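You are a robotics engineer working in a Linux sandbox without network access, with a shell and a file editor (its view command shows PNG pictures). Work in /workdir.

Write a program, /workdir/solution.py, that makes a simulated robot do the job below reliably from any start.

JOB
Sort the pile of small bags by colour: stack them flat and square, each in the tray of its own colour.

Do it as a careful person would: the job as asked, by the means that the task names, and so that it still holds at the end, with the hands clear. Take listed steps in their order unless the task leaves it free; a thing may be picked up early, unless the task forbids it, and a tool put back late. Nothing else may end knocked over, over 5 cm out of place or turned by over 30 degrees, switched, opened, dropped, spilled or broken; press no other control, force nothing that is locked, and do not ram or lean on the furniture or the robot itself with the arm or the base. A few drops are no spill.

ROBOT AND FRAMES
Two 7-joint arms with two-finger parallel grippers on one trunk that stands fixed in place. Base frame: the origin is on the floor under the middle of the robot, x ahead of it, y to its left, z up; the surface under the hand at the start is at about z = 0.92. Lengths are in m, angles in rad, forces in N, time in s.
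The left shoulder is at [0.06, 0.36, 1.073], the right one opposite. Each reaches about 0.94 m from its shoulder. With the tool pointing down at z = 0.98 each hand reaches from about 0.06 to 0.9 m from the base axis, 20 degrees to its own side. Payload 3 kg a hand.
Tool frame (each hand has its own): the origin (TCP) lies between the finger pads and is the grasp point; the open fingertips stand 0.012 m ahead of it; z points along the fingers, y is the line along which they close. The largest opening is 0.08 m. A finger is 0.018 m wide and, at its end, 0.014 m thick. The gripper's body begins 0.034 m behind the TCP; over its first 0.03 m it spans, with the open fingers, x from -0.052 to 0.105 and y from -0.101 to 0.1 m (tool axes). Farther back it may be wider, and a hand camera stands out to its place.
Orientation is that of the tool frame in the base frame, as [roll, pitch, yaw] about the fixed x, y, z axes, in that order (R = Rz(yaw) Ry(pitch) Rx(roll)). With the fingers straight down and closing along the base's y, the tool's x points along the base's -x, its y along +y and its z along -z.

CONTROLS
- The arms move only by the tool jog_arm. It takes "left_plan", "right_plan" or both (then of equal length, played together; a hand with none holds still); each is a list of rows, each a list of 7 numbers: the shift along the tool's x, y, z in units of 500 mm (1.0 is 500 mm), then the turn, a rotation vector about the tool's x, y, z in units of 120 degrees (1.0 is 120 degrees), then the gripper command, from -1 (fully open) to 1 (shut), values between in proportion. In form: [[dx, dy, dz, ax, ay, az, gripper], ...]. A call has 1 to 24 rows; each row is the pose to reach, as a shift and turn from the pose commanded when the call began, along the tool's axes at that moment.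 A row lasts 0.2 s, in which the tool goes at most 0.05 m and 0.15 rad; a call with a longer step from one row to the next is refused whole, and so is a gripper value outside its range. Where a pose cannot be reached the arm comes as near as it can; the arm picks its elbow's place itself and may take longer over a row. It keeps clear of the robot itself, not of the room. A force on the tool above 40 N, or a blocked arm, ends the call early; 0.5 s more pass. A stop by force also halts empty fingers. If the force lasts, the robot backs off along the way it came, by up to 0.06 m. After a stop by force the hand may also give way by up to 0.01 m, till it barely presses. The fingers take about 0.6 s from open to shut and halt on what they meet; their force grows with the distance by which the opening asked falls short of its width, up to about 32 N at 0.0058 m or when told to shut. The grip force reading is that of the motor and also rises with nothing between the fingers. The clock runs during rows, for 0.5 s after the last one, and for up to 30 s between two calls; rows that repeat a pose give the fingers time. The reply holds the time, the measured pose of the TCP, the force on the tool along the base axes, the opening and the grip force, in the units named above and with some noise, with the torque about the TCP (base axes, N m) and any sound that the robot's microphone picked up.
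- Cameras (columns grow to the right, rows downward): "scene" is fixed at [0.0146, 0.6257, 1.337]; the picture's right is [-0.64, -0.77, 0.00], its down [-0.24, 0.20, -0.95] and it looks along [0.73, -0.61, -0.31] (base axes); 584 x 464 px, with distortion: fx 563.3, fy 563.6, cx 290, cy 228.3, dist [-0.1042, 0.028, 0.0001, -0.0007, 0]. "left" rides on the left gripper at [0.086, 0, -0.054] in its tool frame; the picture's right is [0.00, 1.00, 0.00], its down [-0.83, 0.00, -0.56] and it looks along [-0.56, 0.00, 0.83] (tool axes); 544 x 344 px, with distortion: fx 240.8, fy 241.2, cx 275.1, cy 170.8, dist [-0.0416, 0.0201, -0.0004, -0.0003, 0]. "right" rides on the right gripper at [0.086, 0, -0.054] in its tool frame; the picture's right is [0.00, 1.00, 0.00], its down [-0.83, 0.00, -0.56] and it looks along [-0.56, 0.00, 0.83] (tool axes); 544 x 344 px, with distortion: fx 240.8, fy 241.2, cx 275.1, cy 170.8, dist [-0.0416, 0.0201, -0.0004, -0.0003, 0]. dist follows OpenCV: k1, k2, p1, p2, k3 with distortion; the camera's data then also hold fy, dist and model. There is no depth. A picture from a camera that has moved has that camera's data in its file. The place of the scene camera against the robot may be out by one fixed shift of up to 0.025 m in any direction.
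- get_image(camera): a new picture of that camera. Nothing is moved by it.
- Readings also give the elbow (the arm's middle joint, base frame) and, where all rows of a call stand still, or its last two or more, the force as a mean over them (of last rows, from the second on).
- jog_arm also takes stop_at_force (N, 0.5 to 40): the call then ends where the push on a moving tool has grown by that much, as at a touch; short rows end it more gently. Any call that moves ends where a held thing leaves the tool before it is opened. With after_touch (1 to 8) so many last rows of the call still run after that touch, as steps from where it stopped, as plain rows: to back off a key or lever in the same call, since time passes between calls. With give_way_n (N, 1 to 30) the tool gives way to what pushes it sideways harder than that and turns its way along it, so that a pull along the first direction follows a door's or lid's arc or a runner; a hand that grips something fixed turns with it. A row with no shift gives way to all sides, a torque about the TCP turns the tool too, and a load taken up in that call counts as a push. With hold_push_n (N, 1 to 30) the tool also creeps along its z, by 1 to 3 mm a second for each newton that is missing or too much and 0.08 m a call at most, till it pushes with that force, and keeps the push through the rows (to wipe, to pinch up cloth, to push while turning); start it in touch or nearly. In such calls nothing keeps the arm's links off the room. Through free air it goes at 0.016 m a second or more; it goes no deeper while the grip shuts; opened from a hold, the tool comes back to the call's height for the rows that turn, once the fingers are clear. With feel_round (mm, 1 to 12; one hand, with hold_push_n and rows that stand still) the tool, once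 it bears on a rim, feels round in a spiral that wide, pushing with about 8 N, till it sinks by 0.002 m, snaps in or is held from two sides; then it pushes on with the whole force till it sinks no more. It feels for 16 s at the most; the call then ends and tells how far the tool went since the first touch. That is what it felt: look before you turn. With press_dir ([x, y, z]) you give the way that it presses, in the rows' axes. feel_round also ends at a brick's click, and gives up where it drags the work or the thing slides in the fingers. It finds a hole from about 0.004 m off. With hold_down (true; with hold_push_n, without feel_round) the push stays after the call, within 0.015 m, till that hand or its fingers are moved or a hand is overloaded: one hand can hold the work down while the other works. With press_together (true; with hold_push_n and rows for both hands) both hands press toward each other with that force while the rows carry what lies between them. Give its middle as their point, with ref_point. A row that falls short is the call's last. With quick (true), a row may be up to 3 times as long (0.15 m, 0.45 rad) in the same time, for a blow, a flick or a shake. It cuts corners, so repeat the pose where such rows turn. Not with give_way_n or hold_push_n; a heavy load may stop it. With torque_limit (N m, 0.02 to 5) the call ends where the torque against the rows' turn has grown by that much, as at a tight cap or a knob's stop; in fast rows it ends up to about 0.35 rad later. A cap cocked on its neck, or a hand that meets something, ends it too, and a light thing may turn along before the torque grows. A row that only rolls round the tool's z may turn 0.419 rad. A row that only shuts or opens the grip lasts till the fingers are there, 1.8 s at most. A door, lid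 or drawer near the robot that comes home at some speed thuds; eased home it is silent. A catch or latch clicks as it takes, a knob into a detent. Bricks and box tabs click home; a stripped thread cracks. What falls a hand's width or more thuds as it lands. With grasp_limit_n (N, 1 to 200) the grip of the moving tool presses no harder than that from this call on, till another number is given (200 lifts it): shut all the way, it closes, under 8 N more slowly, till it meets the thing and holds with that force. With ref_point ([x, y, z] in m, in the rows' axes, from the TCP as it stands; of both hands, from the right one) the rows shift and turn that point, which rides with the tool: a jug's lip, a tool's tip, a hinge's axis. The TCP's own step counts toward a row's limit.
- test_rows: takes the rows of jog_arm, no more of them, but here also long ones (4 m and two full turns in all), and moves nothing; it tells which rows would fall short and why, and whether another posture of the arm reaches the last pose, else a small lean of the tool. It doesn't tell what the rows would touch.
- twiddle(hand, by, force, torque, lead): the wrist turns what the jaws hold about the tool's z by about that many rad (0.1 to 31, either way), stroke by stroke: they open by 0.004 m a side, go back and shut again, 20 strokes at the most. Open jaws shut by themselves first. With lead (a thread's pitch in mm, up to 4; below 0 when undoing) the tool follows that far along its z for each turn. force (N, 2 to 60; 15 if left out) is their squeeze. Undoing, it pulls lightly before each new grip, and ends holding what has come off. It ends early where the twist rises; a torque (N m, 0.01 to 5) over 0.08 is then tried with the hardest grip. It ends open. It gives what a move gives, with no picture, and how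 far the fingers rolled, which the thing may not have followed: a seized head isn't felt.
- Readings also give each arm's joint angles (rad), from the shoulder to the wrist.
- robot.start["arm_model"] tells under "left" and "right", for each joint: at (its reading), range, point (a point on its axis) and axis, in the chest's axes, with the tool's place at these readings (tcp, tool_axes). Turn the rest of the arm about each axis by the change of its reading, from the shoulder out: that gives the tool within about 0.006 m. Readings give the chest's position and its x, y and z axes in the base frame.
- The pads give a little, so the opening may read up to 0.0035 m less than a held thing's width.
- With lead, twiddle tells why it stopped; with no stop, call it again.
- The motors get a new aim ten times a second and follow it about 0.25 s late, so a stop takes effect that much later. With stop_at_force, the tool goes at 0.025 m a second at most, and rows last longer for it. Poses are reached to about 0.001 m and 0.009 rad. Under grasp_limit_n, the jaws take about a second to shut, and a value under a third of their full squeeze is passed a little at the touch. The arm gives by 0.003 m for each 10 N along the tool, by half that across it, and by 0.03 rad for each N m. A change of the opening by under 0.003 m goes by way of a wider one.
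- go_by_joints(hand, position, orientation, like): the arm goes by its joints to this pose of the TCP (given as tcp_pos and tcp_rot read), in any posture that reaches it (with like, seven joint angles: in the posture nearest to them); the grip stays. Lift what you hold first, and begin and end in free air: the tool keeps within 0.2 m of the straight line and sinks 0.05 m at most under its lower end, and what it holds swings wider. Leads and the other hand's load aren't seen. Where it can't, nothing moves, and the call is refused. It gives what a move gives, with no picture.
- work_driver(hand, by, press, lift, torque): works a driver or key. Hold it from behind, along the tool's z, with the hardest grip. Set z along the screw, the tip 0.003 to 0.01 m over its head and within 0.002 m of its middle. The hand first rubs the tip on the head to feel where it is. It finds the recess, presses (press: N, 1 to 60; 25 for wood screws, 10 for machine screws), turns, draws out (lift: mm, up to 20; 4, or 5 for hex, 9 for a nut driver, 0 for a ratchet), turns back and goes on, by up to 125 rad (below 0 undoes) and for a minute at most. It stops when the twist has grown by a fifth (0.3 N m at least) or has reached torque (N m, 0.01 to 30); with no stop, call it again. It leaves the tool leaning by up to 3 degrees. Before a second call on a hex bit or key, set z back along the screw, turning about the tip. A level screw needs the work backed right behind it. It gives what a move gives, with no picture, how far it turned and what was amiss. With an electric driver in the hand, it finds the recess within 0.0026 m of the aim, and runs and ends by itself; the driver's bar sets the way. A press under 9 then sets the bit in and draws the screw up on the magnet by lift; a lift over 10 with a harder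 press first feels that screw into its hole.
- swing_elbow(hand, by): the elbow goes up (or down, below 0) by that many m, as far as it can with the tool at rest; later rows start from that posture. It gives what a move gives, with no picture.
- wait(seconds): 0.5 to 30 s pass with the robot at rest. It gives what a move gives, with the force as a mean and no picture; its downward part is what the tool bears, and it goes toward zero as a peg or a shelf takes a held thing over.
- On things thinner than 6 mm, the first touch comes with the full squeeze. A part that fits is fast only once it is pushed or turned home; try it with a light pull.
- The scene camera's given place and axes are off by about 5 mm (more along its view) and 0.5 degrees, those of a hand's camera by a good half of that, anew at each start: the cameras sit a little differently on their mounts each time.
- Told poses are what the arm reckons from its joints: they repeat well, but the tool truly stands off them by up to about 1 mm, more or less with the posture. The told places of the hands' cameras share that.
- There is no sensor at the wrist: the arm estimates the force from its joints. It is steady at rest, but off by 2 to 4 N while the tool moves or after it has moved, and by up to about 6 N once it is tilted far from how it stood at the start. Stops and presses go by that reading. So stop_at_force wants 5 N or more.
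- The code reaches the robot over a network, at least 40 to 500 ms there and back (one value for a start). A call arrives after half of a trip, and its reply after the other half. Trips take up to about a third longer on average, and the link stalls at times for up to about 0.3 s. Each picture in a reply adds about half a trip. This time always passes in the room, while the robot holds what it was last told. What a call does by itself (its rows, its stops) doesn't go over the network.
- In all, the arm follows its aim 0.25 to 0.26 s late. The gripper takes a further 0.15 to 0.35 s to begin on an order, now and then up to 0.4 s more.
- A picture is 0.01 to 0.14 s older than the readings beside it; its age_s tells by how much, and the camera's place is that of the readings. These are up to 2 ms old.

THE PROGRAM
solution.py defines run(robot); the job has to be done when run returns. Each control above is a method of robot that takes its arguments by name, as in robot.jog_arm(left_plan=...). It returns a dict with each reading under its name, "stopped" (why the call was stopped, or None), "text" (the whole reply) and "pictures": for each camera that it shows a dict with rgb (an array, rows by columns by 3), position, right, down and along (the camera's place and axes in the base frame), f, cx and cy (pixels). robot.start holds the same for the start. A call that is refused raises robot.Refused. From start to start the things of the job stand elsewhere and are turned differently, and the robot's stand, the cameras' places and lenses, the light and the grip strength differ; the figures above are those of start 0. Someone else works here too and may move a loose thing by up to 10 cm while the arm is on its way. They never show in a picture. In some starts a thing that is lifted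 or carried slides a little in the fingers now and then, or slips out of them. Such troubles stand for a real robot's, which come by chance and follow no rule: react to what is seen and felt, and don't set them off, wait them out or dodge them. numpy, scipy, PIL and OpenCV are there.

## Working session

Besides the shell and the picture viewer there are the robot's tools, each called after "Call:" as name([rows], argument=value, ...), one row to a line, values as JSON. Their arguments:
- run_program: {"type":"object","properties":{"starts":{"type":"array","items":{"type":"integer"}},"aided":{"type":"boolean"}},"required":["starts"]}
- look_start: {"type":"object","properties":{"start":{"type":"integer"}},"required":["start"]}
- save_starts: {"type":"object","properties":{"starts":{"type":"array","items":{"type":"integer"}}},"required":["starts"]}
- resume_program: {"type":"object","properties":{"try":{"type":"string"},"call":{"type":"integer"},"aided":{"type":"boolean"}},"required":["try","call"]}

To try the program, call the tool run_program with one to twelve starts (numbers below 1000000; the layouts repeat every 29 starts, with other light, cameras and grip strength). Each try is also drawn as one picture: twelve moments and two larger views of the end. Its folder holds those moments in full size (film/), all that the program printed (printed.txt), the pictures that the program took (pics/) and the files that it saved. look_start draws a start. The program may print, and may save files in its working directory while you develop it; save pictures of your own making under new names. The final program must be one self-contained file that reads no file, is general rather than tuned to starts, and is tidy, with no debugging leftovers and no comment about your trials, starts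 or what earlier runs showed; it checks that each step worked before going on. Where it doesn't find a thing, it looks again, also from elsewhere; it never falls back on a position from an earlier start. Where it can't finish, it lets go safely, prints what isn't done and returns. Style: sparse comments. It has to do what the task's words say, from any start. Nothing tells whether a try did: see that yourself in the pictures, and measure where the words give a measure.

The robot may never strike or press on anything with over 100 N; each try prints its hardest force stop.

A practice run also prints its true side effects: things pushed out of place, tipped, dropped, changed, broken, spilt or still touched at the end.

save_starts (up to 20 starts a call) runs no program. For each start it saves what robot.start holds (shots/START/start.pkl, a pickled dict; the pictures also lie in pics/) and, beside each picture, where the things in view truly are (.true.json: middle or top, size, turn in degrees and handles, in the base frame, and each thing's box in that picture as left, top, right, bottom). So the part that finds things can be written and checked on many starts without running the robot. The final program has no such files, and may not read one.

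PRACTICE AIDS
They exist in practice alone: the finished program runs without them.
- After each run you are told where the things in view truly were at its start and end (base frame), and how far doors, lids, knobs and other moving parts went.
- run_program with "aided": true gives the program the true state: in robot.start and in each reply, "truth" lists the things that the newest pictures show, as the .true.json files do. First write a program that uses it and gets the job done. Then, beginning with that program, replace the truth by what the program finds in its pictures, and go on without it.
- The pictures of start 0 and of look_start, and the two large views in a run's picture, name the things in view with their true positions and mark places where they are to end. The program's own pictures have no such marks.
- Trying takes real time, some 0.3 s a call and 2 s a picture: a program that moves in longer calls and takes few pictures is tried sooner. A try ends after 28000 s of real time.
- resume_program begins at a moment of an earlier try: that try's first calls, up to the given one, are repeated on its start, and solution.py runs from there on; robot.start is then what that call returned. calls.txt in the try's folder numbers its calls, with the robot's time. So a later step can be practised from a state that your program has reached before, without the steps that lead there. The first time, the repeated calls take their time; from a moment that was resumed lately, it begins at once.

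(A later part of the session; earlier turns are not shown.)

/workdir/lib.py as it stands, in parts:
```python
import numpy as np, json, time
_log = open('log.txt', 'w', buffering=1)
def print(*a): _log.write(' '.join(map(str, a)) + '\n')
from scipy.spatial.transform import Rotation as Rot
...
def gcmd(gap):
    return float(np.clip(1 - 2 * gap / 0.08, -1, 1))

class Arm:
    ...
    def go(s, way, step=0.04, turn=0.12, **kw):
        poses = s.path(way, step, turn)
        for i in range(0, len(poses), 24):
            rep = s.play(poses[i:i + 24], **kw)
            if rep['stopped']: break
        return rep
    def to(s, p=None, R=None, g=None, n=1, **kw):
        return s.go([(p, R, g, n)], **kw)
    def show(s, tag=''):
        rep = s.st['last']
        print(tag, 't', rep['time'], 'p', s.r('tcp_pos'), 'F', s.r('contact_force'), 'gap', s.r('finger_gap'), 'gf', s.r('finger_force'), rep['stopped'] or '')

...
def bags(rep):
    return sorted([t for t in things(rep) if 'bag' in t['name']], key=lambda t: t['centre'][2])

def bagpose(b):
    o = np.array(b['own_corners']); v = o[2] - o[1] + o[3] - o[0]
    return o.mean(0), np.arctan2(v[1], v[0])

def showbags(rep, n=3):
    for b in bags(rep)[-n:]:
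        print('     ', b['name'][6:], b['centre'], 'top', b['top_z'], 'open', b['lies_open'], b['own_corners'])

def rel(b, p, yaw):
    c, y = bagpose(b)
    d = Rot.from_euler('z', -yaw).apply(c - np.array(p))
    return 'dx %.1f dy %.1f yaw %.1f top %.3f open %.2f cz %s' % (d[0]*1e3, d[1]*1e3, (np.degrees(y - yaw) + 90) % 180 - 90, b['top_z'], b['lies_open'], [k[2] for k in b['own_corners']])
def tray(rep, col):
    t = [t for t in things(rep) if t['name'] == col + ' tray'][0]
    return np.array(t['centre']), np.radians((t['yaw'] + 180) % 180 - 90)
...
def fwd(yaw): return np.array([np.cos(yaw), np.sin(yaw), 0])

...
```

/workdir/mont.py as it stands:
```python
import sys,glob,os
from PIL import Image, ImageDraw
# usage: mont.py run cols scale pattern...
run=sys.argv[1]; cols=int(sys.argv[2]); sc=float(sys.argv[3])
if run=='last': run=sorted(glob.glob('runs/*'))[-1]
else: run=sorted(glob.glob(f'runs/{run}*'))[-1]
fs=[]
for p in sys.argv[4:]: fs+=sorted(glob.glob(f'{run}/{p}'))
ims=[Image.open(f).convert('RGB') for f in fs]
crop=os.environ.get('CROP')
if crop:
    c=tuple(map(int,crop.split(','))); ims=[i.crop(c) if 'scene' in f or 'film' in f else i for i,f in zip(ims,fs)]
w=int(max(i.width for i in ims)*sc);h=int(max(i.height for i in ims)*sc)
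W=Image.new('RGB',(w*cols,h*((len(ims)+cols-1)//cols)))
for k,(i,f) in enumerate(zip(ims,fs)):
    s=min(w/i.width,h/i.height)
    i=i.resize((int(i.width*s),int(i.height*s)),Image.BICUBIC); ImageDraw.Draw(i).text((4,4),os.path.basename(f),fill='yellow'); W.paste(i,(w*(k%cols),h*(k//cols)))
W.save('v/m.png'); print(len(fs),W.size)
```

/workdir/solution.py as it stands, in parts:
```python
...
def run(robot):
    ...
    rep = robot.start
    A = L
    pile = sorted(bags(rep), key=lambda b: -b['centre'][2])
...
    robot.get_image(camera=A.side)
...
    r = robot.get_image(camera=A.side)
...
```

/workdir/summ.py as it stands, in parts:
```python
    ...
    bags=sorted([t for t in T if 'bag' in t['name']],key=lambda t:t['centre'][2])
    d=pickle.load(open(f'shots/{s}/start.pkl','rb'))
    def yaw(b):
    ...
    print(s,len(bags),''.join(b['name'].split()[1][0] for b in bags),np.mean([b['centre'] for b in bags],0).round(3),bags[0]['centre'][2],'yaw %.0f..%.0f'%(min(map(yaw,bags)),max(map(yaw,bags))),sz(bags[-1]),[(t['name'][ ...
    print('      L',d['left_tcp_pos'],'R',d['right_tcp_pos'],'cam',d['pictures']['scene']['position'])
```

Call:
run_program(starts=[3], aided=true)

```text
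start 3: the program ran to its end; ended at 174 s after 53 calls; force stops 0; side effects: none; picture: runs/008_start3/film.png
truly, at the start (base frame, m): small blue bag middle [0.508, 0.105, 0.951], its own corners [[0.418, 0.203, 0.95], [0.384, 0.056, 0.95], [0.579, 0.011, 0.95], [0.613, 0.158, 0.95]], 100% lying open; small blue bag middle [0.509, 0.115, 0.957], its own corners [[0.421, 0.214, 0.957], [0.385, 0.068, 0.956], [0.579, 0.02, 0.956], [0.615, 0.166, 0.956]], 100% lying open; small blue bag middle [0.505, 0.103, 0.959], its own corners [[0.423, 0.207, 0.959], [0.378, 0.064, 0.958], [0.569, 0.004, 0.958], [0.614, 0.147, 0.958]], 100% lying open; small blue bag middle [0.508, 0.103, 0.967], its own corners [[0.425, 0.207, 0.967], [0.382, 0.063, 0.966], [0.573, 0.005, 0.966], [0.616, 0.149, 0.966]], 100% lying open; small red bag middle [0.508, 0.118, 0.953], its own corners [[0.413, 0.211, 0.952], [0.387, 0.063, 0.952], [0.584, 0.029, 0.952], [0.61, 0.177, 0.952]], 100% lying open; small red bag middle [0.511, 0.114, 0.961], its own corners [[0.423, 0.213, 0.961], [0.387, 0.067, 0.96], [0.581, 0.019, 0.96], [0.617, 0.165, 0.96]], 100% lying open; small red bag middle [0.511, 0.116, 0.965], its own corners [[0.423, 0.215, 0.964], [0.386, 0.07, 0.965], [0.58, 0.021, 0.964], [0.617, 0.166, 0.964]], 100% lying open; small red bag middle [0.505, 0.103, 0.971], its own corners [[0.425, 0.209, 0.971], [0.378, 0.066, 0.971], [0.568, 0.004, 0.97], [0.615, 0.146, 0.97]], 100% lying open; small green bag middle [0.505, 0.106, 0.955], its own corners [[0.409, 0.199, 0.954], [0.384, 0.051, 0.954], [0.582, 0.017, 0.954], [0.607, 0.165, 0.954]], 100% lying open; small green bag middle [0.507, 0.103, 0.963], its own corners [[0.411, 0.194, 0.963], [0.387, 0.046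, 0.962], [0.585, 0.014, 0.962], [0.609, 0.162, 0.962]], 100% lying open; small green bag middle [0.512, 0.112, 0.969], its own corners [[0.431, 0.217, 0.969], [0.385, 0.074, 0.969], [0.576, 0.013, 0.968], [0.622, 0.156, 0.968]], 100% lying open; blue tray middle [0.777, 0.026, 0.928], turned -90.0 degrees; red tray middle [0.782, -0.173, 0.928], turned -91.0 degrees; green tray middle [0.777, 0.213, 0.928], turned -90.0 degrees; flask cup middle [0.65, -0.33, 1.152], turned -70.0 degrees; vacuum flask middle [0.65, -0.33, 1.046], turned -70.0 degrees
truly, at the end (base frame, m): small blue bag middle [0.507, 0.105, 0.951], its own corners [[0.418, 0.203, 0.95], [0.384, 0.057, 0.95], [0.579, 0.011, 0.95], [0.613, 0.158, 0.95]], 100% lying open; small blue bag middle [0.509, 0.115, 0.957], its own corners [[0.421, 0.214, 0.957], [0.384, 0.068, 0.957], [0.579, 0.02, 0.957], [0.615, 0.166, 0.957]], 100% lying open; small blue bag middle [0.505, 0.103, 0.959], its own corners [[0.423, 0.207, 0.959], [0.378, 0.064, 0.959], [0.568, 0.004, 0.959], [0.614, 0.147, 0.959]], 100% lying open; small blue bag middle [0.782, 0.037, 0.929], its own corners [[0.67, 0.106, 0.925], [0.677, -0.041, 0.926], [0.875, -0.033, 0.925], [0.867, 0.116, 0.938]], 100% lying open; small red bag middle [0.508, 0.118, 0.953], its own corners [[0.413, 0.211, 0.952], [0.387, 0.063, 0.952], [0.584, 0.029, 0.952], [0.61, 0.177, 0.952]], 100% lying open; small red bag middle [0.511, 0.114, 0.961], its own corners [[0.424, 0.214, 0.961], [0.387, 0.068, 0.961], [0.581, 0.019, 0.961], [0.618, 0.164, 0.961]], 100% lying open; small red bag middle [0.807, 0.209, 0.938], its own corners [[0.689, 0.256, 0.942], [0.712, 0.128, 0.925], [0.909, 0.153, 0.937], [0.875, 0.299, 0.937]], 100% lying open; small red bag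 middle [0.785, -0.182, 0.932], its own corners [[0.68, -0.107, 0.925], [0.671, -0.238, 0.925], [0.868, -0.265, 0.937], [0.88, -0.116, 0.925]], 100% lying open; small green bag middle [0.505, 0.106, 0.955], its own corners [[0.409, 0.199, 0.955], [0.384, 0.051, 0.954], [0.582, 0.018, 0.954], [0.606, 0.165, 0.955]], 100% lying open; small green bag middle [0.605, -0.156, 0.936], its own corners [[0.722, -0.157, 0.984], [0.654, -0.265, 0.982], [0.491, -0.173, 0.922], [0.57, -0.046, 0.924]], 100% lying open; small green bag middle [0.78, 0.215, 0.927], its own corners [[0.675, 0.288, 0.925], [0.666, 0.156, 0.925], [0.865, 0.134, 0.925], [0.873, 0.284, 0.925]], 100% lying open; blue tray middle [0.777, 0.026, 0.928], turned -90.0 degrees; red tray middle [0.782, -0.173, 0.928], turned -91.0 degrees; green tray middle [0.777, 0.213, 0.928], turned -90.0 degrees; vacuum flask middle [0.647, -0.328, 1.046], turned -64.0 degrees; drink carton middle [0.78, -0.31, 0.972], turned -87.0 degrees
truly, parts that move: stationery drawer slides from 0 (shut) to 250 (open) mm: 0 at the start, 0 to 0 on the way, 0 at the end
```

```bash
cd /workdir; cat $(ls -d runs/* | tail -1)/log.txt;  python3 mont.py last 4 0.8 'pics/00[1-9]*.png' 'pics/0[1-9]*.png'
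```

```text
== red (0.05, 7, 0.0, 200, 0.012) real 5
near t 6.0 p [0.449, 0.1224, 0.9834] F [0.3, -0.6, -0.4] gap 0.08 gf 0.1 
press t 8.7 p [0.4491, 0.1229, 0.9782] F [-1.9, -1.9, 8.2] gap 0.0798 gf 0.1 
pinch t 17.1 p [0.4492, 0.1224, 0.9778] F [1.4, 0.6, 6.4] gap 0.0035 gf 8.1 
lift t 18.7 p [0.4487, 0.1221, 1.0534] F [-0.3, -0.6, -0.4] gap 0.0034 gf 7.3 
      green bag [0.512, 0.113, 0.969] top 0.969 open 1.0 [[0.433, 0.22, 0.969], [0.384, 0.078, 0.969], [0.574, 0.013, 0.969], [0.622, 0.155, 0.968]]
      red bag [0.49, 0.096, 1.051] top 1.079 open 0.64 [[0.41, 0.165, 1.023], [0.394, 0.111, 1.015], [0.52, -0.004, 1.045], [0.595, 0.109, 1.036]]
over t 23.7 p [0.73, -0.1737, 0.9436] F [1.4, -0.2, 0.2] gap 0.0034 gf 8.2 
dx -7.1 dy -10.6 yaw -5.1 top 0.956 open 0.99 cz [0.926, 0.925, 0.937, 0.925]
[]
== green (0.05, 7, 0.0, 6, 0.012) real 238
near t 39.2 p [0.4558, 0.13, 0.9808] F [-2.1, -0.4, 2.4] gap 0.08 gf 0.0 
press t 41.8 p [0.4561, 0.13, 0.9778] F [-2.9, 2.0, 6.7] gap 0.08 gf 0.2 
pinch t 50.7 p [0.4565, 0.13, 0.9769] F [-2.4, 0.7, 5.9] gap 0.0034 gf 6.2 
lift t 52.3 p [0.4551, 0.13, 1.0554] F [-2.3, 0.4, 1.5] gap 0.0032 gf 6.2 
      blue bag [0.507, 0.106, 0.967] top 0.967 open 1.0 [[0.425, 0.211, 0.967], [0.38, 0.067, 0.967], [0.571, 0.008, 0.966], [0.616, 0.151, 0.966]]
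      green bag [0.504, 0.115, 1.033] top 1.076 open 0.7 [[0.415, 0.177, 1.002], [0.4, 0.12, 1.015], [0.55, 0.02, 1.013], [0.601, 0.149, 0.999]]
over t 56.7 p [0.726, 0.2128, 0.9461] F [-4.6, 1.8, 3.1] gap 0.0034 gf 6.3 
dx -7.5 dy 3.8 yaw -3.9 top 0.956 open 1.00 cz [0.925, 0.925, 0.925, 0.925]
[{'name': 'flat brown box', 'centre': [0.499, 0.111, 0.935], 'size': [0.11, 0.15, 0.03], 'yaw': -104.0, 'tilt': 0, 'foot_top_z': [0.92, 0.95]}]
== blue (0.05, 7, 0.025, 200, 0.012) real 496
near t 73.9 p [0.4503, 0.1207, 0.9776] F [-1.8, 1.9, 3.6] gap 0.08 gf 0.0 
press t 76.5 p [0.4506, 0.1205, 0.9758] F [-1.5, 1.0, 6.6] gap 0.08 gf 0.0 
pinch t 79.8 p [0.4508, 0.1205, 0.9754] F [-3.6, 2.7, 8.8] gap 0.0243 gf 1.3 
lift t 82.0 p [0.4502, 0.121, 1.053] F [-2.1, 3.0, 0.3] gap 0.0234 gf 0.2 
      red bag [0.51, 0.116, 0.965] top 0.965 open 1.0 [[0.423, 0.216, 0.965], [0.386, 0.07, 0.965], [0.58, 0.021, 0.965], [0.617, 0.166, 0.964]]
      blue bag [0.498, 0.114, 1.011] top 1.079 open 0.82 [[0.404, 0.187, 1.023], [0.384, 0.099, 1.032], [0.548, 0.023, 0.965], [0.59, 0.165, 0.966]]
over t 87.0 p [0.7263, 0.0269, 0.9453] F [-0.5, 1.0, 2.3] gap 0.0246 gf 0.0 
dx -4.8 dy 11.0 yaw 2.6 top 0.938 open 1.00 cz [0.925, 0.926, 0.925, 0.938]
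[{'name': 'flat brown box', 'centre': [0.499, 0.111, 0.935], 'size': [0.11, 0.15, 0.03], 'yaw': -104.0, 'tilt': 0, 'foot_top_z': [0.92, 0.95]}]
== red (0.0, 7, 0.025, 200, 0.012) real 690
near t 99.3 p [0.5023, 0.1185, 0.9743] F [-0.9, -0.2, 4.5] gap 0.08 gf 0.1 
press t 101.9 p [0.5022, 0.1185, 0.9742] F [0.0, -0.1, 8.3] gap 0.08 gf 0.1 
pinch t 106.1 p [0.5022, 0.1183, 0.9738] F [0.1, 0.8, 4.7] gap 0.0235 gf 1.7 
lift t 107.8 p [0.502, 0.1179, 1.0493] F [0.0, 0.2, -1.2] gap 0.0244 gf 0.2 
      green bag [0.507, 0.103, 0.963] top 0.963 open 1.0 [[0.411, 0.195, 0.963], [0.387, 0.047, 0.962], [0.584, 0.014, 0.962], [0.609, 0.162, 0.962]]
      red bag [0.527, 0.097, 0.967] top 0.98 open 1.0 [[0.407, 0.15, 0.976], [0.435, 0.004, 0.963], [0.63, 0.042, 0.96], [0.597, 0.188, 0.963]]
over t 113.5 p [0.7814, -0.1734, 0.945] F [-1.5, 1.2, -0.9] gap 0.0244 gf 0.1 
dx -7.6 dy -8.4 yaw -4.9 top 0.952 open 1.00 cz [0.925, 0.925, 0.937, 0.925]
[]
== green (0.03, 6, 0.0, 6, 0.012) real 866
near t 125.4 p [0.4683, 0.1087, 0.974] F [-3.3, 2.2, 8.3] gap 0.0796 gf 0.0 
press t 128.0 p [0.4682, 0.1088, 0.9741] F [-2.6, 0.6, 5.7] gap 0.0796 gf 0.1 
pinch t 135.1 p [0.4687, 0.109, 0.9741] F [-1.9, -0.4, 5.4] gap 0.0059 gf 3.3 
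lift t 137.4 p [0.4681, 0.1088, 1.0522] F [-2.0, 1.4, 0.0] gap 0.0034 gf 6.2 
      green bag [0.507, 0.103, 0.963] top 0.963 open 1.0 [[0.411, 0.195, 0.963], [0.387, 0.047, 0.962], [0.584, 0.014, 0.962], [0.608, 0.162, 0.963]]
      red bag [0.518, 0.107, 1.029] top 1.072 open 0.65 [[0.414, 0.146, 1.043], [0.426, 0.075, 0.983], [0.617, 0.065, 0.991], [0.56, 0.188, 1.008]]
over t 141.8 p [0.7461, 0.2127, 0.9477] F [-1.8, 0.1, 2.5] gap 0.0035 gf 6.5 
dx 19.2 dy -4.0 yaw 10.1 top 0.957 open 1.00 cz [0.942, 0.925, 0.937, 0.937]
[]
== red (0.065, 6, 0.02, 200, 0.012) real 1047
near t 153.3 p [0.4385, 0.1313, 0.9718] F [1.5, -1.3, 7.2] gap 0.08 gf 0.0 
press t 155.9 p [0.4385, 0.1313, 0.9718] F [1.1, -1.1, 6.8] gap 0.08 gf 0.1 
pinch t 160.4 p [0.4384, 0.1315, 0.9719] F [1.0, 0.4, 6.0] gap 0.0194 gf 1.9 
lift t 162.8 p [0.438, 0.1307, 1.0482] F [0.7, -0.1, -1.7] gap 0.0185 gf 0.3 
      red bag [0.511, 0.114, 0.961] top 0.961 open 1.0 [[0.422, 0.213, 0.961], [0.386, 0.067, 0.961], [0.581, 0.019, 0.96], [0.616, 0.165, 0.96]]
      green bag [0.499, 0.116, 1.006] top 1.073 open 0.75 [[0.394, 0.158, 1.031], [0.388, 0.107, 0.996], [0.566, 0.034, 0.962], [0.575, 0.181, 0.96]]
over t 169.6 p [0.7155, -0.1736, 0.9489] F [-0.1, -0.1, 0.6] gap 0.0196 gf 0.2 
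dx -7.1 dy -8.6 yaw -4.2 top 0.950 open 1.00 cz [0.925, 0.925, 0.937, 0.925]
[]
real 1209.0713086128235
12 (1740, 825)
```

View /workdir/v/m.png

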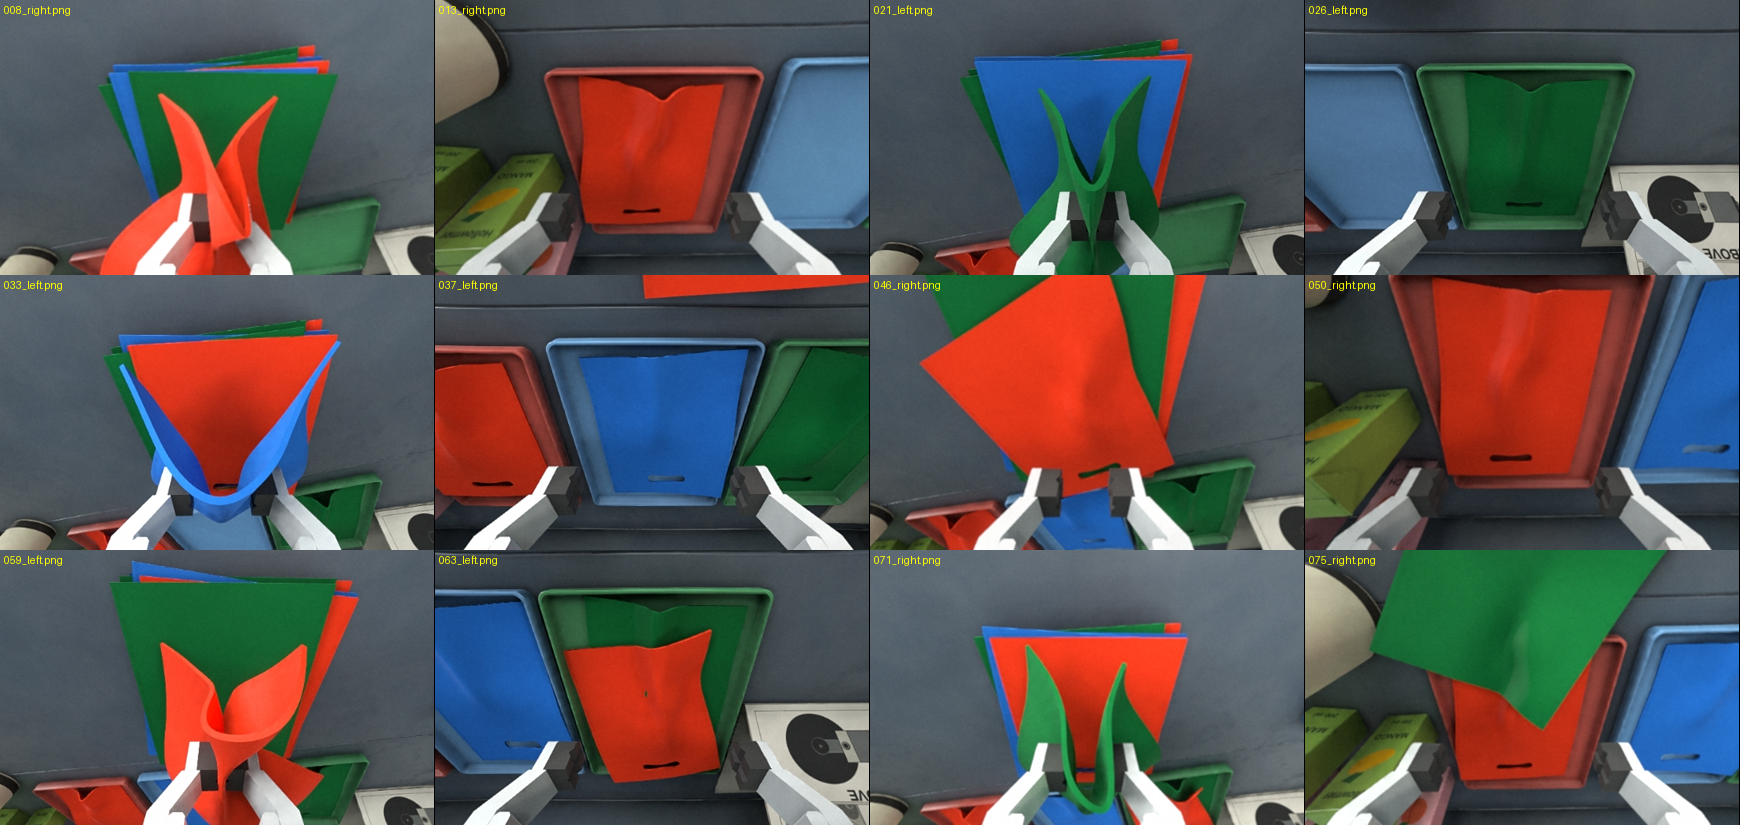

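```bash
cd /workdir; cat >> lib.py <<'E'

def edgeR(side, yaw, tilt):
    u = fwd(yaw); v = fwd(yaw + np.pi / 2); k = np.array([0, 0, 1.0])
    z = u * np.sin(tilt) - k * np.cos(tilt)
    x = v if side == 'left' else -v
    return np.c_[x, np.cross(z, x), z]
def at(p, z): return np.array([p[0], p[1], z])
D = np.radians
E
cat > e5.py <<'E'
def run(robot):
    t0 = time.time()
    st = {'last': robot.start}
    L = Arm(robot, 'left', st); Rr = Arm(robot, 'right', st)
    rep = robot.start
    A = L
    pile = sorted(bags(rep), key=lambda b: -b['centre'][2])
    c, yaw = bagpose(pile[0]); c2, yaw2 = bagpose(pile[1])
    u = fwd(yaw); zb = c[2] + 0.001
    e = c - 0.1 * u
    R = edgeR(A.side, yaw, D(15))
    p = e + 0.075 * u
    A.go([(at(p, 1.08), R, 1), (at(p, zb + 0.022), None, None, 3)]); A.show('near'); print(A.r('joint angles'))
    robot.get_image(camera=A.side)
    A.to(at(p, zb + 0.005), n=4, stop_at_force=5); A.show('touch')
    p = A.p.copy()
    A.go([(p + [0, 0, 0.001], None, None), (p + [0, 0, 0.001] - 0.04 * u, None, None, 5)]); A.show('drag')
    R = edgeR(A.side, yaw, D(30))
    A.go([(A.p + [0, 0, 0.012], None, None), (at(e - 0.075 * u, zb + 0.03), R, gcmd(0.036))]); A.show('back'); print(A.r('joint angles'))
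    r = robot.get_image(camera=A.side)
    B = bags(r); print('top', rel(B[-1], c, yaw)); print('2nd', rel(B[-2], c2, yaw2))
    c, yaw = bagpose(B[-1]); u = fwd(yaw); e = c - 0.1 * u
    R = edgeR(A.side, yaw, D(30))
    # mid point of the finger tips relative to the edge
    def tip(du, dz): return at(e + du * u, zb + dz) - 0.012 * R[:, 2]
    A.go([(tip(-0.02, -0.004), R, None, 2), (tip(0.012, -0.004), None, None, 3)]); A.show('in')
    robot.get_image(camera='scene'); robot.get_image(camera=A.side)
    A.go([(tip(0.012, 0.010), None, None, 2)]); A.show('raise')
    robot.get_image(camera='scene'); robot.get_image(camera=A.side)
    A.go([(tip(0.014, 0.035), None, 1, 5), (None, None, None, 2)]); A.show('shut')
    robot.get_image(camera='scene'); r = robot.get_image(camera=A.side); showbags(r, 2)
    A.go([(tip(0.05, 0.17), edgeR(A.side, yaw, D(55)), 1, 8), (None, None, None, 3)]); A.show('up'); print(A.r('joint angles'))
    robot.get_image(camera='scene'); r = robot.get_image(camera=A.side); showbags(r, 2)
    print('real', time.time() - t0)
E
cat lib.py e5.py > solution.py
```

```text
(no output)
```

Call:
run_program(starts=[13], aided=true)

```text
start 13: the program ran to its end; ended at 28 s after 18 calls; force stops 0; side effects: none; picture: runs/009_start13/film.png
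truly, at the start (base frame, m): small blue bag middle [0.553, 0.15, 0.951], its own corners [[0.461, 0.245, 0.95], [0.431, 0.098, 0.95], [0.626, 0.058, 0.95], [0.657, 0.205, 0.95]], 100% lying open; small blue bag middle [0.554, 0.159, 0.957], its own corners [[0.464, 0.256, 0.957], [0.431, 0.11, 0.956], [0.626, 0.067, 0.956], [0.659, 0.213, 0.956]], 100% lying open; small blue bag middle [0.551, 0.147, 0.959], its own corners [[0.467, 0.25, 0.959], [0.424, 0.106, 0.958], [0.616, 0.05, 0.958], [0.658, 0.194, 0.958]], 100% lying open; small blue bag middle [0.553, 0.148, 0.967], its own corners [[0.468, 0.249, 0.967], [0.428, 0.105, 0.966], [0.621, 0.052, 0.966], [0.66, 0.196, 0.966]], 100% lying open; small red bag middle [0.553, 0.163, 0.953], its own corners [[0.456, 0.253, 0.952], [0.434, 0.105, 0.952], [0.632, 0.075, 0.952], [0.654, 0.224, 0.952]], 100% lying open; small red bag middle [0.556, 0.158, 0.961], its own corners [[0.466, 0.255, 0.961], [0.433, 0.109, 0.96], [0.628, 0.065, 0.96], [0.661, 0.212, 0.96]], 100% lying open; small red bag middle [0.556, 0.161, 0.965], its own corners [[0.466, 0.258, 0.964], [0.433, 0.112, 0.965], [0.628, 0.067, 0.964], [0.661, 0.214, 0.964]], 100% lying open; small red bag middle [0.551, 0.148, 0.971], its own corners [[0.468, 0.251, 0.971], [0.424, 0.108, 0.971], [0.616, 0.05, 0.97], [0.659, 0.193, 0.97]], 100% lying open; small green bag middle [0.55, 0.151, 0.955], its own corners [[0.453, 0.241, 0.954], [0.431, 0.092, 0.954], [0.629, 0.064, 0.954], [0.651, 0.212, 0.954]], 100% lying open; small green bag middle [0.553, 0.147, 0.963], its own corners [[0.455, 0.237, 0.963], [0.434, 0.088, 0.962], [0.632, 0.061, 0.962], [0.653, 0.209, 0.962]], 100% lying open; small green bag middle [0.558, 0.157, 0.969], its own corners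 [[0.474, 0.26, 0.969], [0.432, 0.116, 0.969], [0.623, 0.06, 0.968], [0.666, 0.204, 0.968]], 100% lying open; blue tray middle [0.827, 0.076, 0.928], turned -90.0 degrees; red tray middle [0.827, -0.111, 0.928], turned -90.0 degrees; green tray middle [0.827, 0.263, 0.928], turned -90.0 degrees; flask cup middle [0.7, -0.28, 1.152], turned -70.0 degrees; vacuum flask middle [0.7, -0.28, 1.046], turned -70.0 degrees
truly, at the end (base frame, m): small blue bag middle [0.535, 0.155, 0.951], its own corners [[0.444, 0.251, 0.948], [0.412, 0.104, 0.947], [0.608, 0.062, 0.951], [0.639, 0.209, 0.951]], 100% lying open; small blue bag middle [0.536, 0.164, 0.957], its own corners [[0.446, 0.262, 0.954], [0.412, 0.116, 0.954], [0.607, 0.071, 0.957], [0.641, 0.217, 0.957]], 100% lying open; small blue bag middle [0.532, 0.152, 0.959], its own corners [[0.449, 0.256, 0.957], [0.406, 0.112, 0.955], [0.597, 0.054, 0.959], [0.64, 0.198, 0.959]], 100% lying open; small blue bag middle [0.533, 0.154, 0.967], its own corners [[0.448, 0.255, 0.965], [0.408, 0.111, 0.964], [0.6, 0.057, 0.967], [0.641, 0.201, 0.967]], 100% lying open; small red bag middle [0.535, 0.168, 0.952], its own corners [[0.438, 0.259, 0.949], [0.415, 0.11, 0.95], [0.613, 0.08, 0.953], [0.636, 0.228, 0.952]], 100% lying open; small red bag middle [0.538, 0.163, 0.961], its own corners [[0.448, 0.261, 0.959], [0.414, 0.115, 0.958], [0.609, 0.07, 0.961], [0.643, 0.216, 0.961]], 100% lying open; small red bag middle [0.537, 0.166, 0.965], its own corners [[0.447, 0.264, 0.962], [0.413, 0.118, 0.962], [0.607, 0.072, 0.965], [0.642, 0.218, 0.965]], 100% lying open; small red bag middle [0.512, 0.16, 0.97], its own corners [[0.429, 0.263, 0.967], [0.386, 0.12, 0.966], [0.577, 0.062, 0.971], [0.621, 0.205, 0.971]], 100%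 lying open; small green bag middle [0.532, 0.156, 0.955], its own corners [[0.435, 0.247, 0.951], [0.413, 0.098, 0.952], [0.61, 0.068, 0.955], [0.633, 0.217, 0.955]], 100% lying open; small green bag middle [0.534, 0.153, 0.963], its own corners [[0.437, 0.243, 0.96], [0.415, 0.094, 0.96], [0.613, 0.065, 0.963], [0.634, 0.214, 0.963]], 100% lying open; small green bag middle [0.532, 0.165, 0.969], its own corners [[0.448, 0.268, 0.966], [0.406, 0.124, 0.965], [0.598, 0.067, 0.969], [0.64, 0.211, 0.969]], 100% lying open; blue tray middle [0.827, 0.076, 0.928], turned -90.0 degrees; red tray middle [0.827, -0.111, 0.928], turned -90.0 degrees; green tray middle [0.827, 0.263, 0.928], turned -90.0 degrees; flask cup middle [0.7, -0.28, 1.152], turned -70.0 degrees; vacuum flask middle [0.7, -0.28, 1.046], turned -70.0 degrees
```

```bash
cd /workdir; cat $(ls -d runs/* | tail -1)/log.txt;  python3 mont.py last 4 0.75 'pics/00[1-9]*.png' 'pics/0[1-9]*.png'
```

```text
near t 4.6 p [0.518, 0.1577, 0.9943] F [1.1, 1.4, 1.6] gap 0.0 gf 31.0 
[0.356, -0.129, 0.063, 2.522, -0.051, 0.489, -1.401]
touch t 7.3 p [0.5183, 0.1575, 0.9811] F [0.4, 3.3, 3.8] gap 0.0 gf 30.9 stopped in row 4 (left hand): the force on the tool changed by as much as was asked; the commanded pose now lies on the row's line, as far along as the tool got
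drag t 9.4 p [0.4789, 0.1697, 0.9821] F [0.7, 1.8, 2.0] gap 0.0 gf 31.4 
back t 13.2 p [0.3739, 0.2014, 1.001] F [0.8, 2.1, -1.0] gap 0.036 gf 0.0 
[1.084, -0.915, -0.808, 3.009, -1.292, 0.658, -0.513]
top dx -40.3 dy 0.3 yaw 0.0 top 0.971 open 1.00 cz [0.967, 0.966, 0.971, 0.971]
2nd dx -26.8 dy -0.0 yaw -0.2 top 0.969 open 1.00 cz [0.966, 0.965, 0.969, 0.969]
in t 15.8 p [0.4125, 0.1905, 0.9764] F [-0.4, 2.9, 0.4] gap 0.036 gf 0.1 
raise t 18.6 p [0.4125, 0.19, 0.9911] F [1.8, 2.2, 1.3] gap 0.036 gf 0.1 
shut t 22.4 p [0.4148, 0.1894, 1.0166] F [0.6, 2.7, 0.1] gap 0.0 gf 30.9 
      green bag [0.532, 0.165, 0.969] top 0.969 open 1.0 [[0.448, 0.268, 0.966], [0.406, 0.124, 0.965], [0.598, 0.067, 0.969], [0.64, 0.211, 0.969]]
      red bag [0.512, 0.16, 0.97] top 0.971 open 1.0 [[0.429, 0.263, 0.967], [0.386, 0.12, 0.966], [0.577, 0.062, 0.971], [0.621, 0.205, 0.971]]
up t 26.9 p [0.4488, 0.1786, 1.1515] F [0.8, 4.8, 1.3] gap 0.0 gf 30.9 
[1.049, -0.888, -0.649, 2.779, -1.525, 0.517, -0.325]
      green bag [0.532, 0.165, 0.969] top 0.969 open 1.0 [[0.448, 0.268, 0.966], [0.406, 0.124, 0.965], [0.598, 0.067, 0.969], [0.64, 0.211, 0.969]]
      red bag [0.512, 0.16, 0.97] top 0.971 open 1.0 [[0.429, 0.263, 0.967], [0.386, 0.12, 0.966], [0.577, 0.062, 0.971], [0.621, 0.205, 0.971]]
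real 156.66924452781677
10 (1752, 1044)
```

View /workdir/v/m.png

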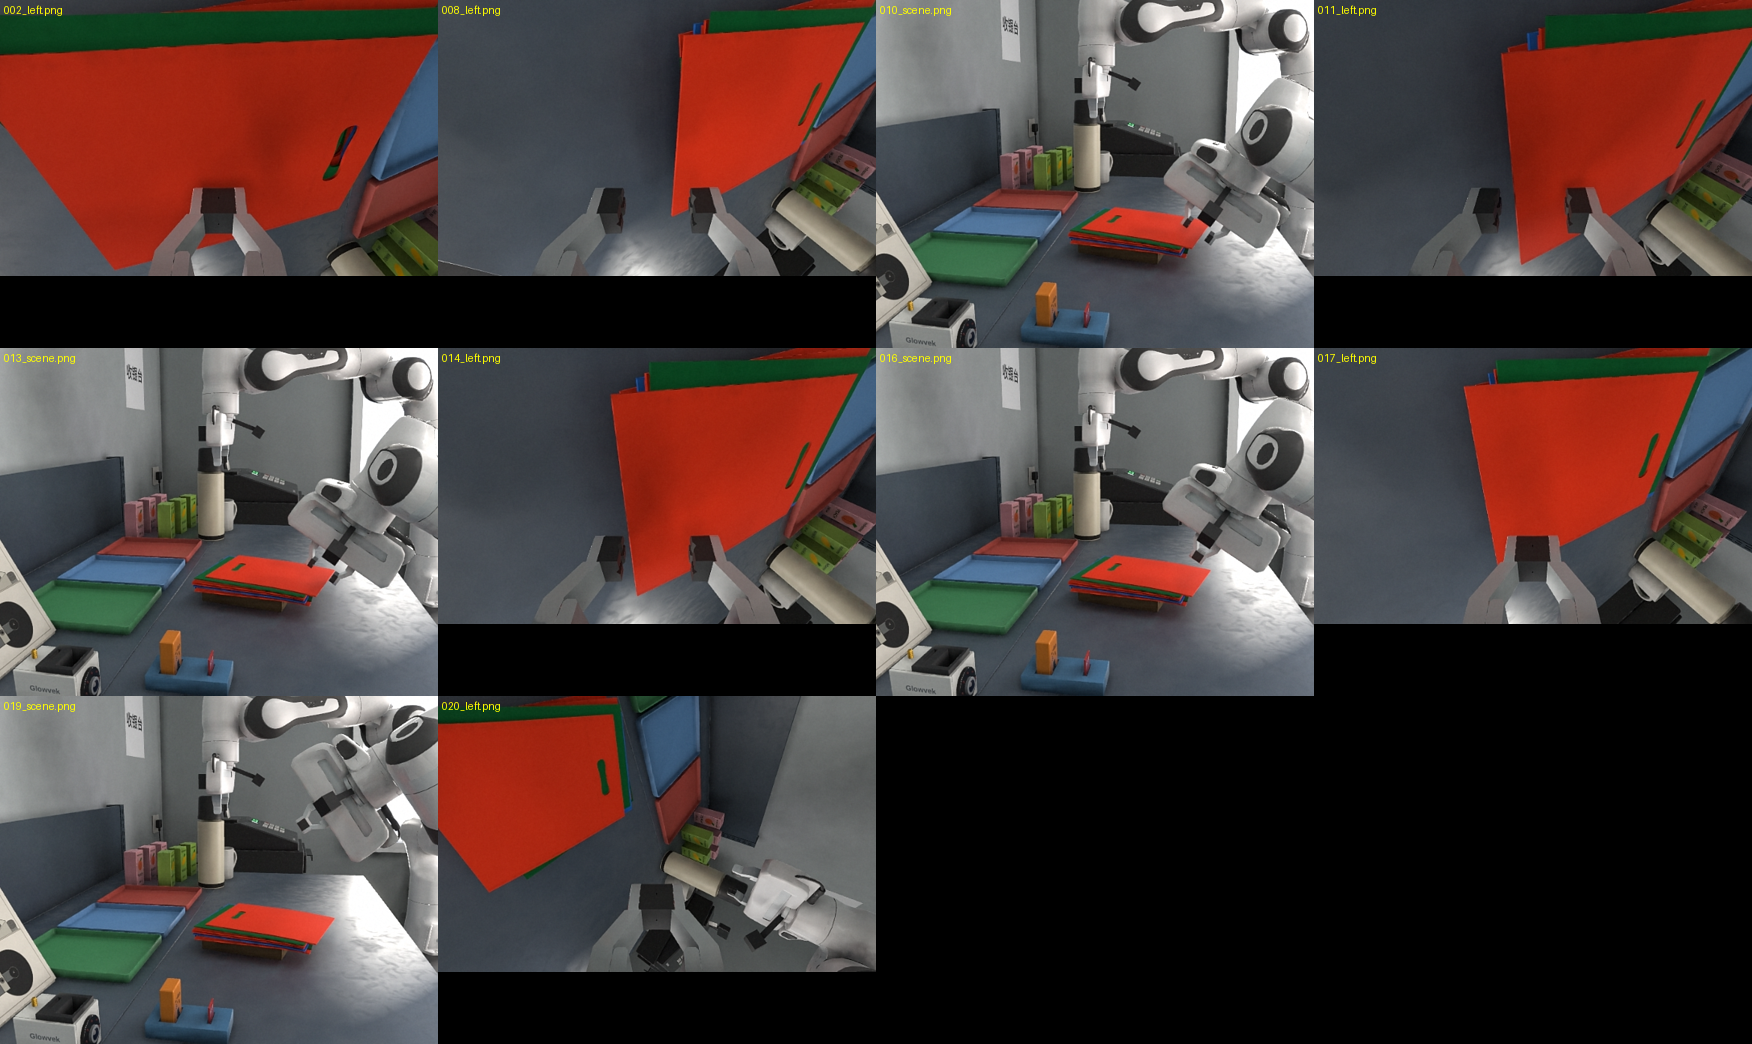

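```bash
cd /workdir; cat > kin.py <<'E'
import numpy as np, pickle, json
from scipy.spatial.transform import Rotation as Rot
from scipy.optimize import least_squares
class Kin:
    def __init__(s, start, side):
        m = start['arm_model'][side]
        s.q0 = np.array(m['at']); s.rng = np.array(m['range'])
        c = np.array(start['chest position'])
        s.pt = np.array(m['point']) + c; s.ax = np.array(m['axis']); s.ax /= np.linalg.norm(s.ax, axis=1)[:, None]
        s.p0 = np.array(m['tcp']) + c; s.R0 = np.array(m['tool_axes']).T
    def fk(s, q):
        R = np.eye(3); t = np.zeros(3); P = []; A = []
        for i in range(7):
            P.append(R @ s.pt[i] + t); A.append(R @ s.ax[i])
            a = s.ax[i]; d = q[i] - s.q0[i]
            K = np.array([[0, -a[2], a[1]], [a[2], 0, -a[0]], [-a[1], a[0], 0]])
            Q = np.eye(3) + np.sin(d) * K + (1 - np.cos(d)) * K @ K
            t = t + R @ (s.pt[i] - Q @ s.pt[i]); R = R @ Q
        return R @ s.p0 + t, R @ s.R0, np.array(P), np.array(A)
    def ik(s, p, R, q, it=60, margin=0.03):
        q = np.array(q, float); lo, hi = s.rng[:, 0] + margin, s.rng[:, 1] - margin
        lo[3] = 0.55
        for _ in range(it):
            pp, RR, P, A = s.fk(q)
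            e = np.r_[p - pp, 0.3 * Rot.from_matrix(R @ RR.T).as_rotvec()]
            if np.abs(e).max() < 2e-4: break
            J = np.r_[np.cross(A, pp - P).T, 0.3 * A.T]
            free = np.ones(7)
            for _ in range(2):
                Jf = J * free
                dq = Jf.T @ np.linalg.solve(Jf @ Jf.T + 1e-4 * np.eye(6), e)
                free = free * ~(((q <= lo) & (dq < 0)) | ((q >= hi) & (dq > 0)))
            q = np.clip(q + dq * min(1, 0.3 / np.abs(dq).max()), lo, hi)
        return q, np.linalg.norm(e)
def truth(s):
    T = {}
    for c in ['scene', 'left', 'right']:
        for t in json.load(open(f'/workdir/shots/{s}/pics/000_{c}.true.json'))['things']:
            T[(t['name'], tuple(t['centre']))] = t
    return list(T.values())
E
cat > reach.py <<'E'
from kin import *
exec(open('lib.py').read().replace("def print(*a)","def _p(*a)").replace("'log.txt'","'/dev/null'"))
def follow(K, q, poses):
    worst = 0; qs = []
    for p, R in poses:
        p0, R0 = K.fk(q)[:2]; rv = Rot.from_matrix(R0.T @ R).as_rotvec()
        for t in np.linspace(0.15, 1, 7):
            q, e = K.ik(p0 + t * (p - p0), R0 @ Rot.from_rotvec(t * rv).as_matrix(), q)
        worst = max(worst, e); qs.append(q)
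    return worst, qs
for s in range(29):
    st = pickle.load(open(f'shots/{s}/start.pkl', 'rb')); rep = {'truth': truth(s)}
    c, yaw = bagpose(bags(rep)[-1]); u = fwd(yaw); e = c - 0.12 * u
    out = f'{s:2d} ({c[0]:.2f},{c[1]:5.2f}) {np.degrees(yaw):4.0f}'
    for side in ('left', 'right'):
        K = Kin(st, side)
        w, qs = follow(K, K.q0, [(at(c, 0.98), edgeR(side, yaw, 0)), (at(e, 0.96), edgeR(side, yaw, D(30))), (at(e + 0.03 * u, 1.0), edgeR(side, yaw, D(45)))])
        out += f' | {side[0]} pile {w*1e3:3.0f} q4 {qs[1][3]:.2f} q6 {qs[1][5]:5.2f} {qs[2][5]:5.2f} '
        for col in ('red', 'blue', 'green'):
            tc, ty = tray(rep, col)
            w, q2 = follow(K, qs[-1], [(at(tc, 1.09), edgeR(side, ty, D(50))), (at(tc - 0.055 * fwd(ty), 0.995), edgeR(side, ty, D(30)))])
            out += f' {col[0]}{w*1e3:3.0f}'
    print(out)
E
python3 reach.py
cat > e6.py <<'E'
def shifts(r, ref):
    out = []
    for b in bags(r)[::-1]:
        c, y = bagpose(b)
        k = min(ref, key=lambda q: abs(q['centre'][2] - b['centre'][2]) + (q['name'] != b['name']))
        c0, y0 = bagpose(k); out.append('%.0f' % ((c - c0) @ fwd(y0) * 1e3))
    t = bags(r)[-1]
    return ' '.join(out) + ' top_z %.3f' % t['top_z']
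def run(robot):
    t0 = time.time()
    st = {'last': robot.start}
    L = Arm(robot, 'left', st)
    rep = robot.start
    A = L
    c, yaw = bagpose(bags(rep)[-1])
    u = fwd(yaw); zb = c[2] + 0.001
    R = edgeR(A.side, yaw, 0)
    A.go([(at(c, 1.08), R, -1), (at(c, zb + 0.016), None, None, 3)]); A.show('near')
    r = robot.get_image(camera=A.side)
    if rep['left_tcp_pos'][0] < 0.55:
        for depth in (0.0, 0.001, 0.002, 0.003):
            ref = bags(r)
            z = zb + 0.012 - depth
            A.go([(at(c, z + 0.003), None, None), (at(c, z), None, None, 2), (at(c - 0.012 * u, z), None, None, 3)]); A.show('drag')
            A.to(A.p + [0, 0, 0.006])
            r = robot.get_image(camera=A.side); print(depth, shifts(r, ref))
    else:
        for d in (0.012, 0.02):
            ref = bags(r)
            z = zb + 0.012 - 0.005
            A.go([(at(c, z + 0.008), R, -1, 2), (at(c, z), None, None, 2)]); A.show('press')
            p = at(c - d / 2 * u, z)
            A.go([(p, None, gcmd(0.08 - d), 4)]); A.show('arch')
            print(shifts(robot.get_image(camera='scene'), ref)); robot.get_image(camera=A.side)
            piv = p + (0.04 - d / 2 + 0.007) * u - [0, 0, 0.012]
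            R2 = edgeR(A.side, yaw, D(-10))
            A.go([(piv + R2 @ R.T @ (p - piv), R2, None, 3)]); A.show('tilt')
            A.to(A.p + [0, 0, 0.01])
            r = robot.get_image(camera=A.side); print(d, shifts(r, ref))
    print('real', t0, time.time() - t0)
E
cat lib.py e6.py > solution.py
```

```text
 0 (0.58, 0.22)   16 | l pile   0 q4 2.75 q6  0.33  0.35  r  0 b  0 g  0 | r pile   0 q4 1.95 q6  0.53  0.50  r  0 b  0 g 79
 1 (0.58,-0.08)  -19 | l pile   0 q4 2.37 q6  0.28  0.28  r 83 b  0 g  0 | r pile   0 q4 2.44 q6  0.61  0.73  r  0 b  0 g  0
 2 (0.55, 0.12)  -32 | l pile   0 q4 2.88 q6 -0.02 -0.37  r 46 b  0 g  0 | r pile   0 q4 1.65 q6  1.12  1.26  r  0 b  0 g 18
 3 (0.50, 0.11)  -18 | l pile   0 q4 3.01 q6  0.02 -0.30  r  0 b  0 g  0 | r pile   0 q4 2.04 q6  0.92  1.07  r  0 b  0 g 14
 4 (0.54, 0.03)    2 | l pile   0 q4 2.56 q6  0.45  0.53  r 78 b  0 g  0 | r pile   0 q4 2.45 q6  0.47  0.54  r  0 b  0 g  0
 5 (0.55,-0.01)   32 | l pile   0 q4 2.08 q6  0.95  1.11  r 17 b  0 g  0 | r pile   0 q4 2.73 q6 -0.03 -0.32  r  0 b  0 g 48
 6 (0.57, 0.09)   31 | l pile   0 q4 2.32 q6  0.79  0.94  r 46 b  0 g  0 | r pile   0 q4 2.44 q6  0.12  0.05  r  0 b  0 g 18
 7 (0.55, 0.24)   -6 | l pile   0 q4 3.01 q6  0.02 -0.37  r  0 b  0 g 19 | r pile   0 q4 1.62 q6  0.91  0.96  r  0 b  0 g112
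 8 (0.52, 0.06)  -14 | l pile   0 q4 2.84 q6  0.09 -0.20  r 17 b  0 g  0 | r pile   0 q4 2.22 q6  0.78  0.91  r  0 b  0 g 48
 9 (0.54, 0.07)   15 | l pile   0 q4 2.53 q6  0.58  0.69  r 27 b  0 g  0 | r pile   0 q4 2.45 q6  0.33  0.36  r  0 b  0 g 48
10 (0.55,-0.04)  -20 | l pile   0 q4 2.54 q6  0.20  0.22  r 78 b  0 g  0 | r pile   0 q4 2.37 q6  0.70  0.84  r  0 b  0 g  0
11 (0.49, 0.00)  -24 | l pile   0 q4 2.82 q6  0.06 -0.27  r  0 b  0 g  0 | r pile   0 q4 2.31 q6  0.85  1.02  r  0 b  0 g 14
12 (0.50, 0.10)    9 | l pile   0 q4 2.76 q6  0.43  0.46  r  0 b  0 g  0 | r pile   0 q4 2.40 q6  0.48  0.55  r  0 b  0 g 14
13 (0.54, 0.15)  -17 | l pile   0 q4 2.99 q6 -0.03 -0.34  r  0 b  0 g  0 | r pile   0 q4 1.83 q6  0.94  1.05  r  0 b  0 g 80
14 (0.57, 0.28)  -16 | l pile   0 q4 3.01 q6 -0.02 -0.35  r124 b  0 g  0 | r pile  13 q4 1.21 q6  1.08  1.10  r  0 b  0 g112
15 (0.50, 0.07)    6 | l pile   0 q4 2.72 q6  0.43  0.47  r  0 b  0 g  0 | r pile   0 q4 2.46 q6  0.49  0.57  r  0 b  0 g 14
16 (0.52, 0.13)  -26 | l pile   0 q4 3.01 q6 -0.02 -0.39  r117 b  0 g  0 | r pile   0 q4 1.78 q6  1.04  1.18  r  0 b  0 g112
17 (0.55, 0.02)  -13 | l pile   0 q4 2.63 q6  0.21  0.23  r 62 b  0 g  0 | r pile   0 q4 2.28 q6  0.69  0.80  r  0 b  0 g 18
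18 (0.54, 0.22)  -23 | l pile   0 q4 3.01 q6  0.04 -0.39  r  0 b  0 g  0 | r pile   0 q4 1.39 q6  1.15  1.25  r  0 b  0 g112
19 (0.54, 0.08)  -17 | l pile   0 q4 2.84 q6  0.03 -0.29  r 17 b  0 g  0 | r pile   0 q4 2.09 q6  0.83  0.96  r  0 b  0 g 48
20 (0.52, 0.06)   -6 | l pile   0 q4 2.73 q6  0.26  0.25  r 17 b  0 g  0 | r pile   0 q4 2.32 q6  0.64  0.75  r  0 b  0 g 48
21 (0.52, 0.06)    3 | l pile   0 q4 2.68 q6  0.39  0.43  r  0 b  0 g  0 | r pile   0 q4 2.41 q6  0.51  0.59  r  0 b  0 g 14
22 (0.48, 0.03)    2 | l pile   0 q4 2.70 q6  0.43  0.47  r  0 b  0 g  0 | r pile   0 q4 2.56 q6  0.50  0.59  r  0 b  0 g 14
23 (0.55, 0.16)   31 | l pile   0 q4 2.56 q6  0.66  0.80  r  0 b  0 g  0 | r pile   0 q4 2.29 q6  0.23  0.16  r  0 b  0 g112
24 (0.48, 0.11)  -15 | l pile   0 q4 3.01 q6  0.12 -0.28  r  0 b  0 g  0 | r pile   0 q4 2.09 q6  0.89  1.04  r  0 b  0 g 14
25 (0.54, 0.01)   31 | l pile   0 q4 2.17 q6  0.91  1.08  r 21 b  0 g  0 | r pile   0 q4 2.73 q6 -0.01 -0.33  r  0 b  0 g 48
26 (0.49,-0.00)   31 | l pile   0 q4 2.22 q6  0.95  1.13  r  0 b  0 g  0 | r pile   0 q4 2.87 q6 -0.02 -0.32  r  0 b  0 g 14
27 (0.51, 0.12)  -36 | l pile   0 q4 3.01 q6 -0.00 -0.34  r  0 b  0 g  0 | r pile   0 q4 1.66 q6  1.20  1.37  r  0 b  0 g 14
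28 (0.49, 0.04)   -5 | l pile   0 q4 2.76 q6  0.28  0.25  r  0 b  0 g  0 | r pile   0 q4 2.41 q6  0.63  0.75  r  0 b  0 g 14
```

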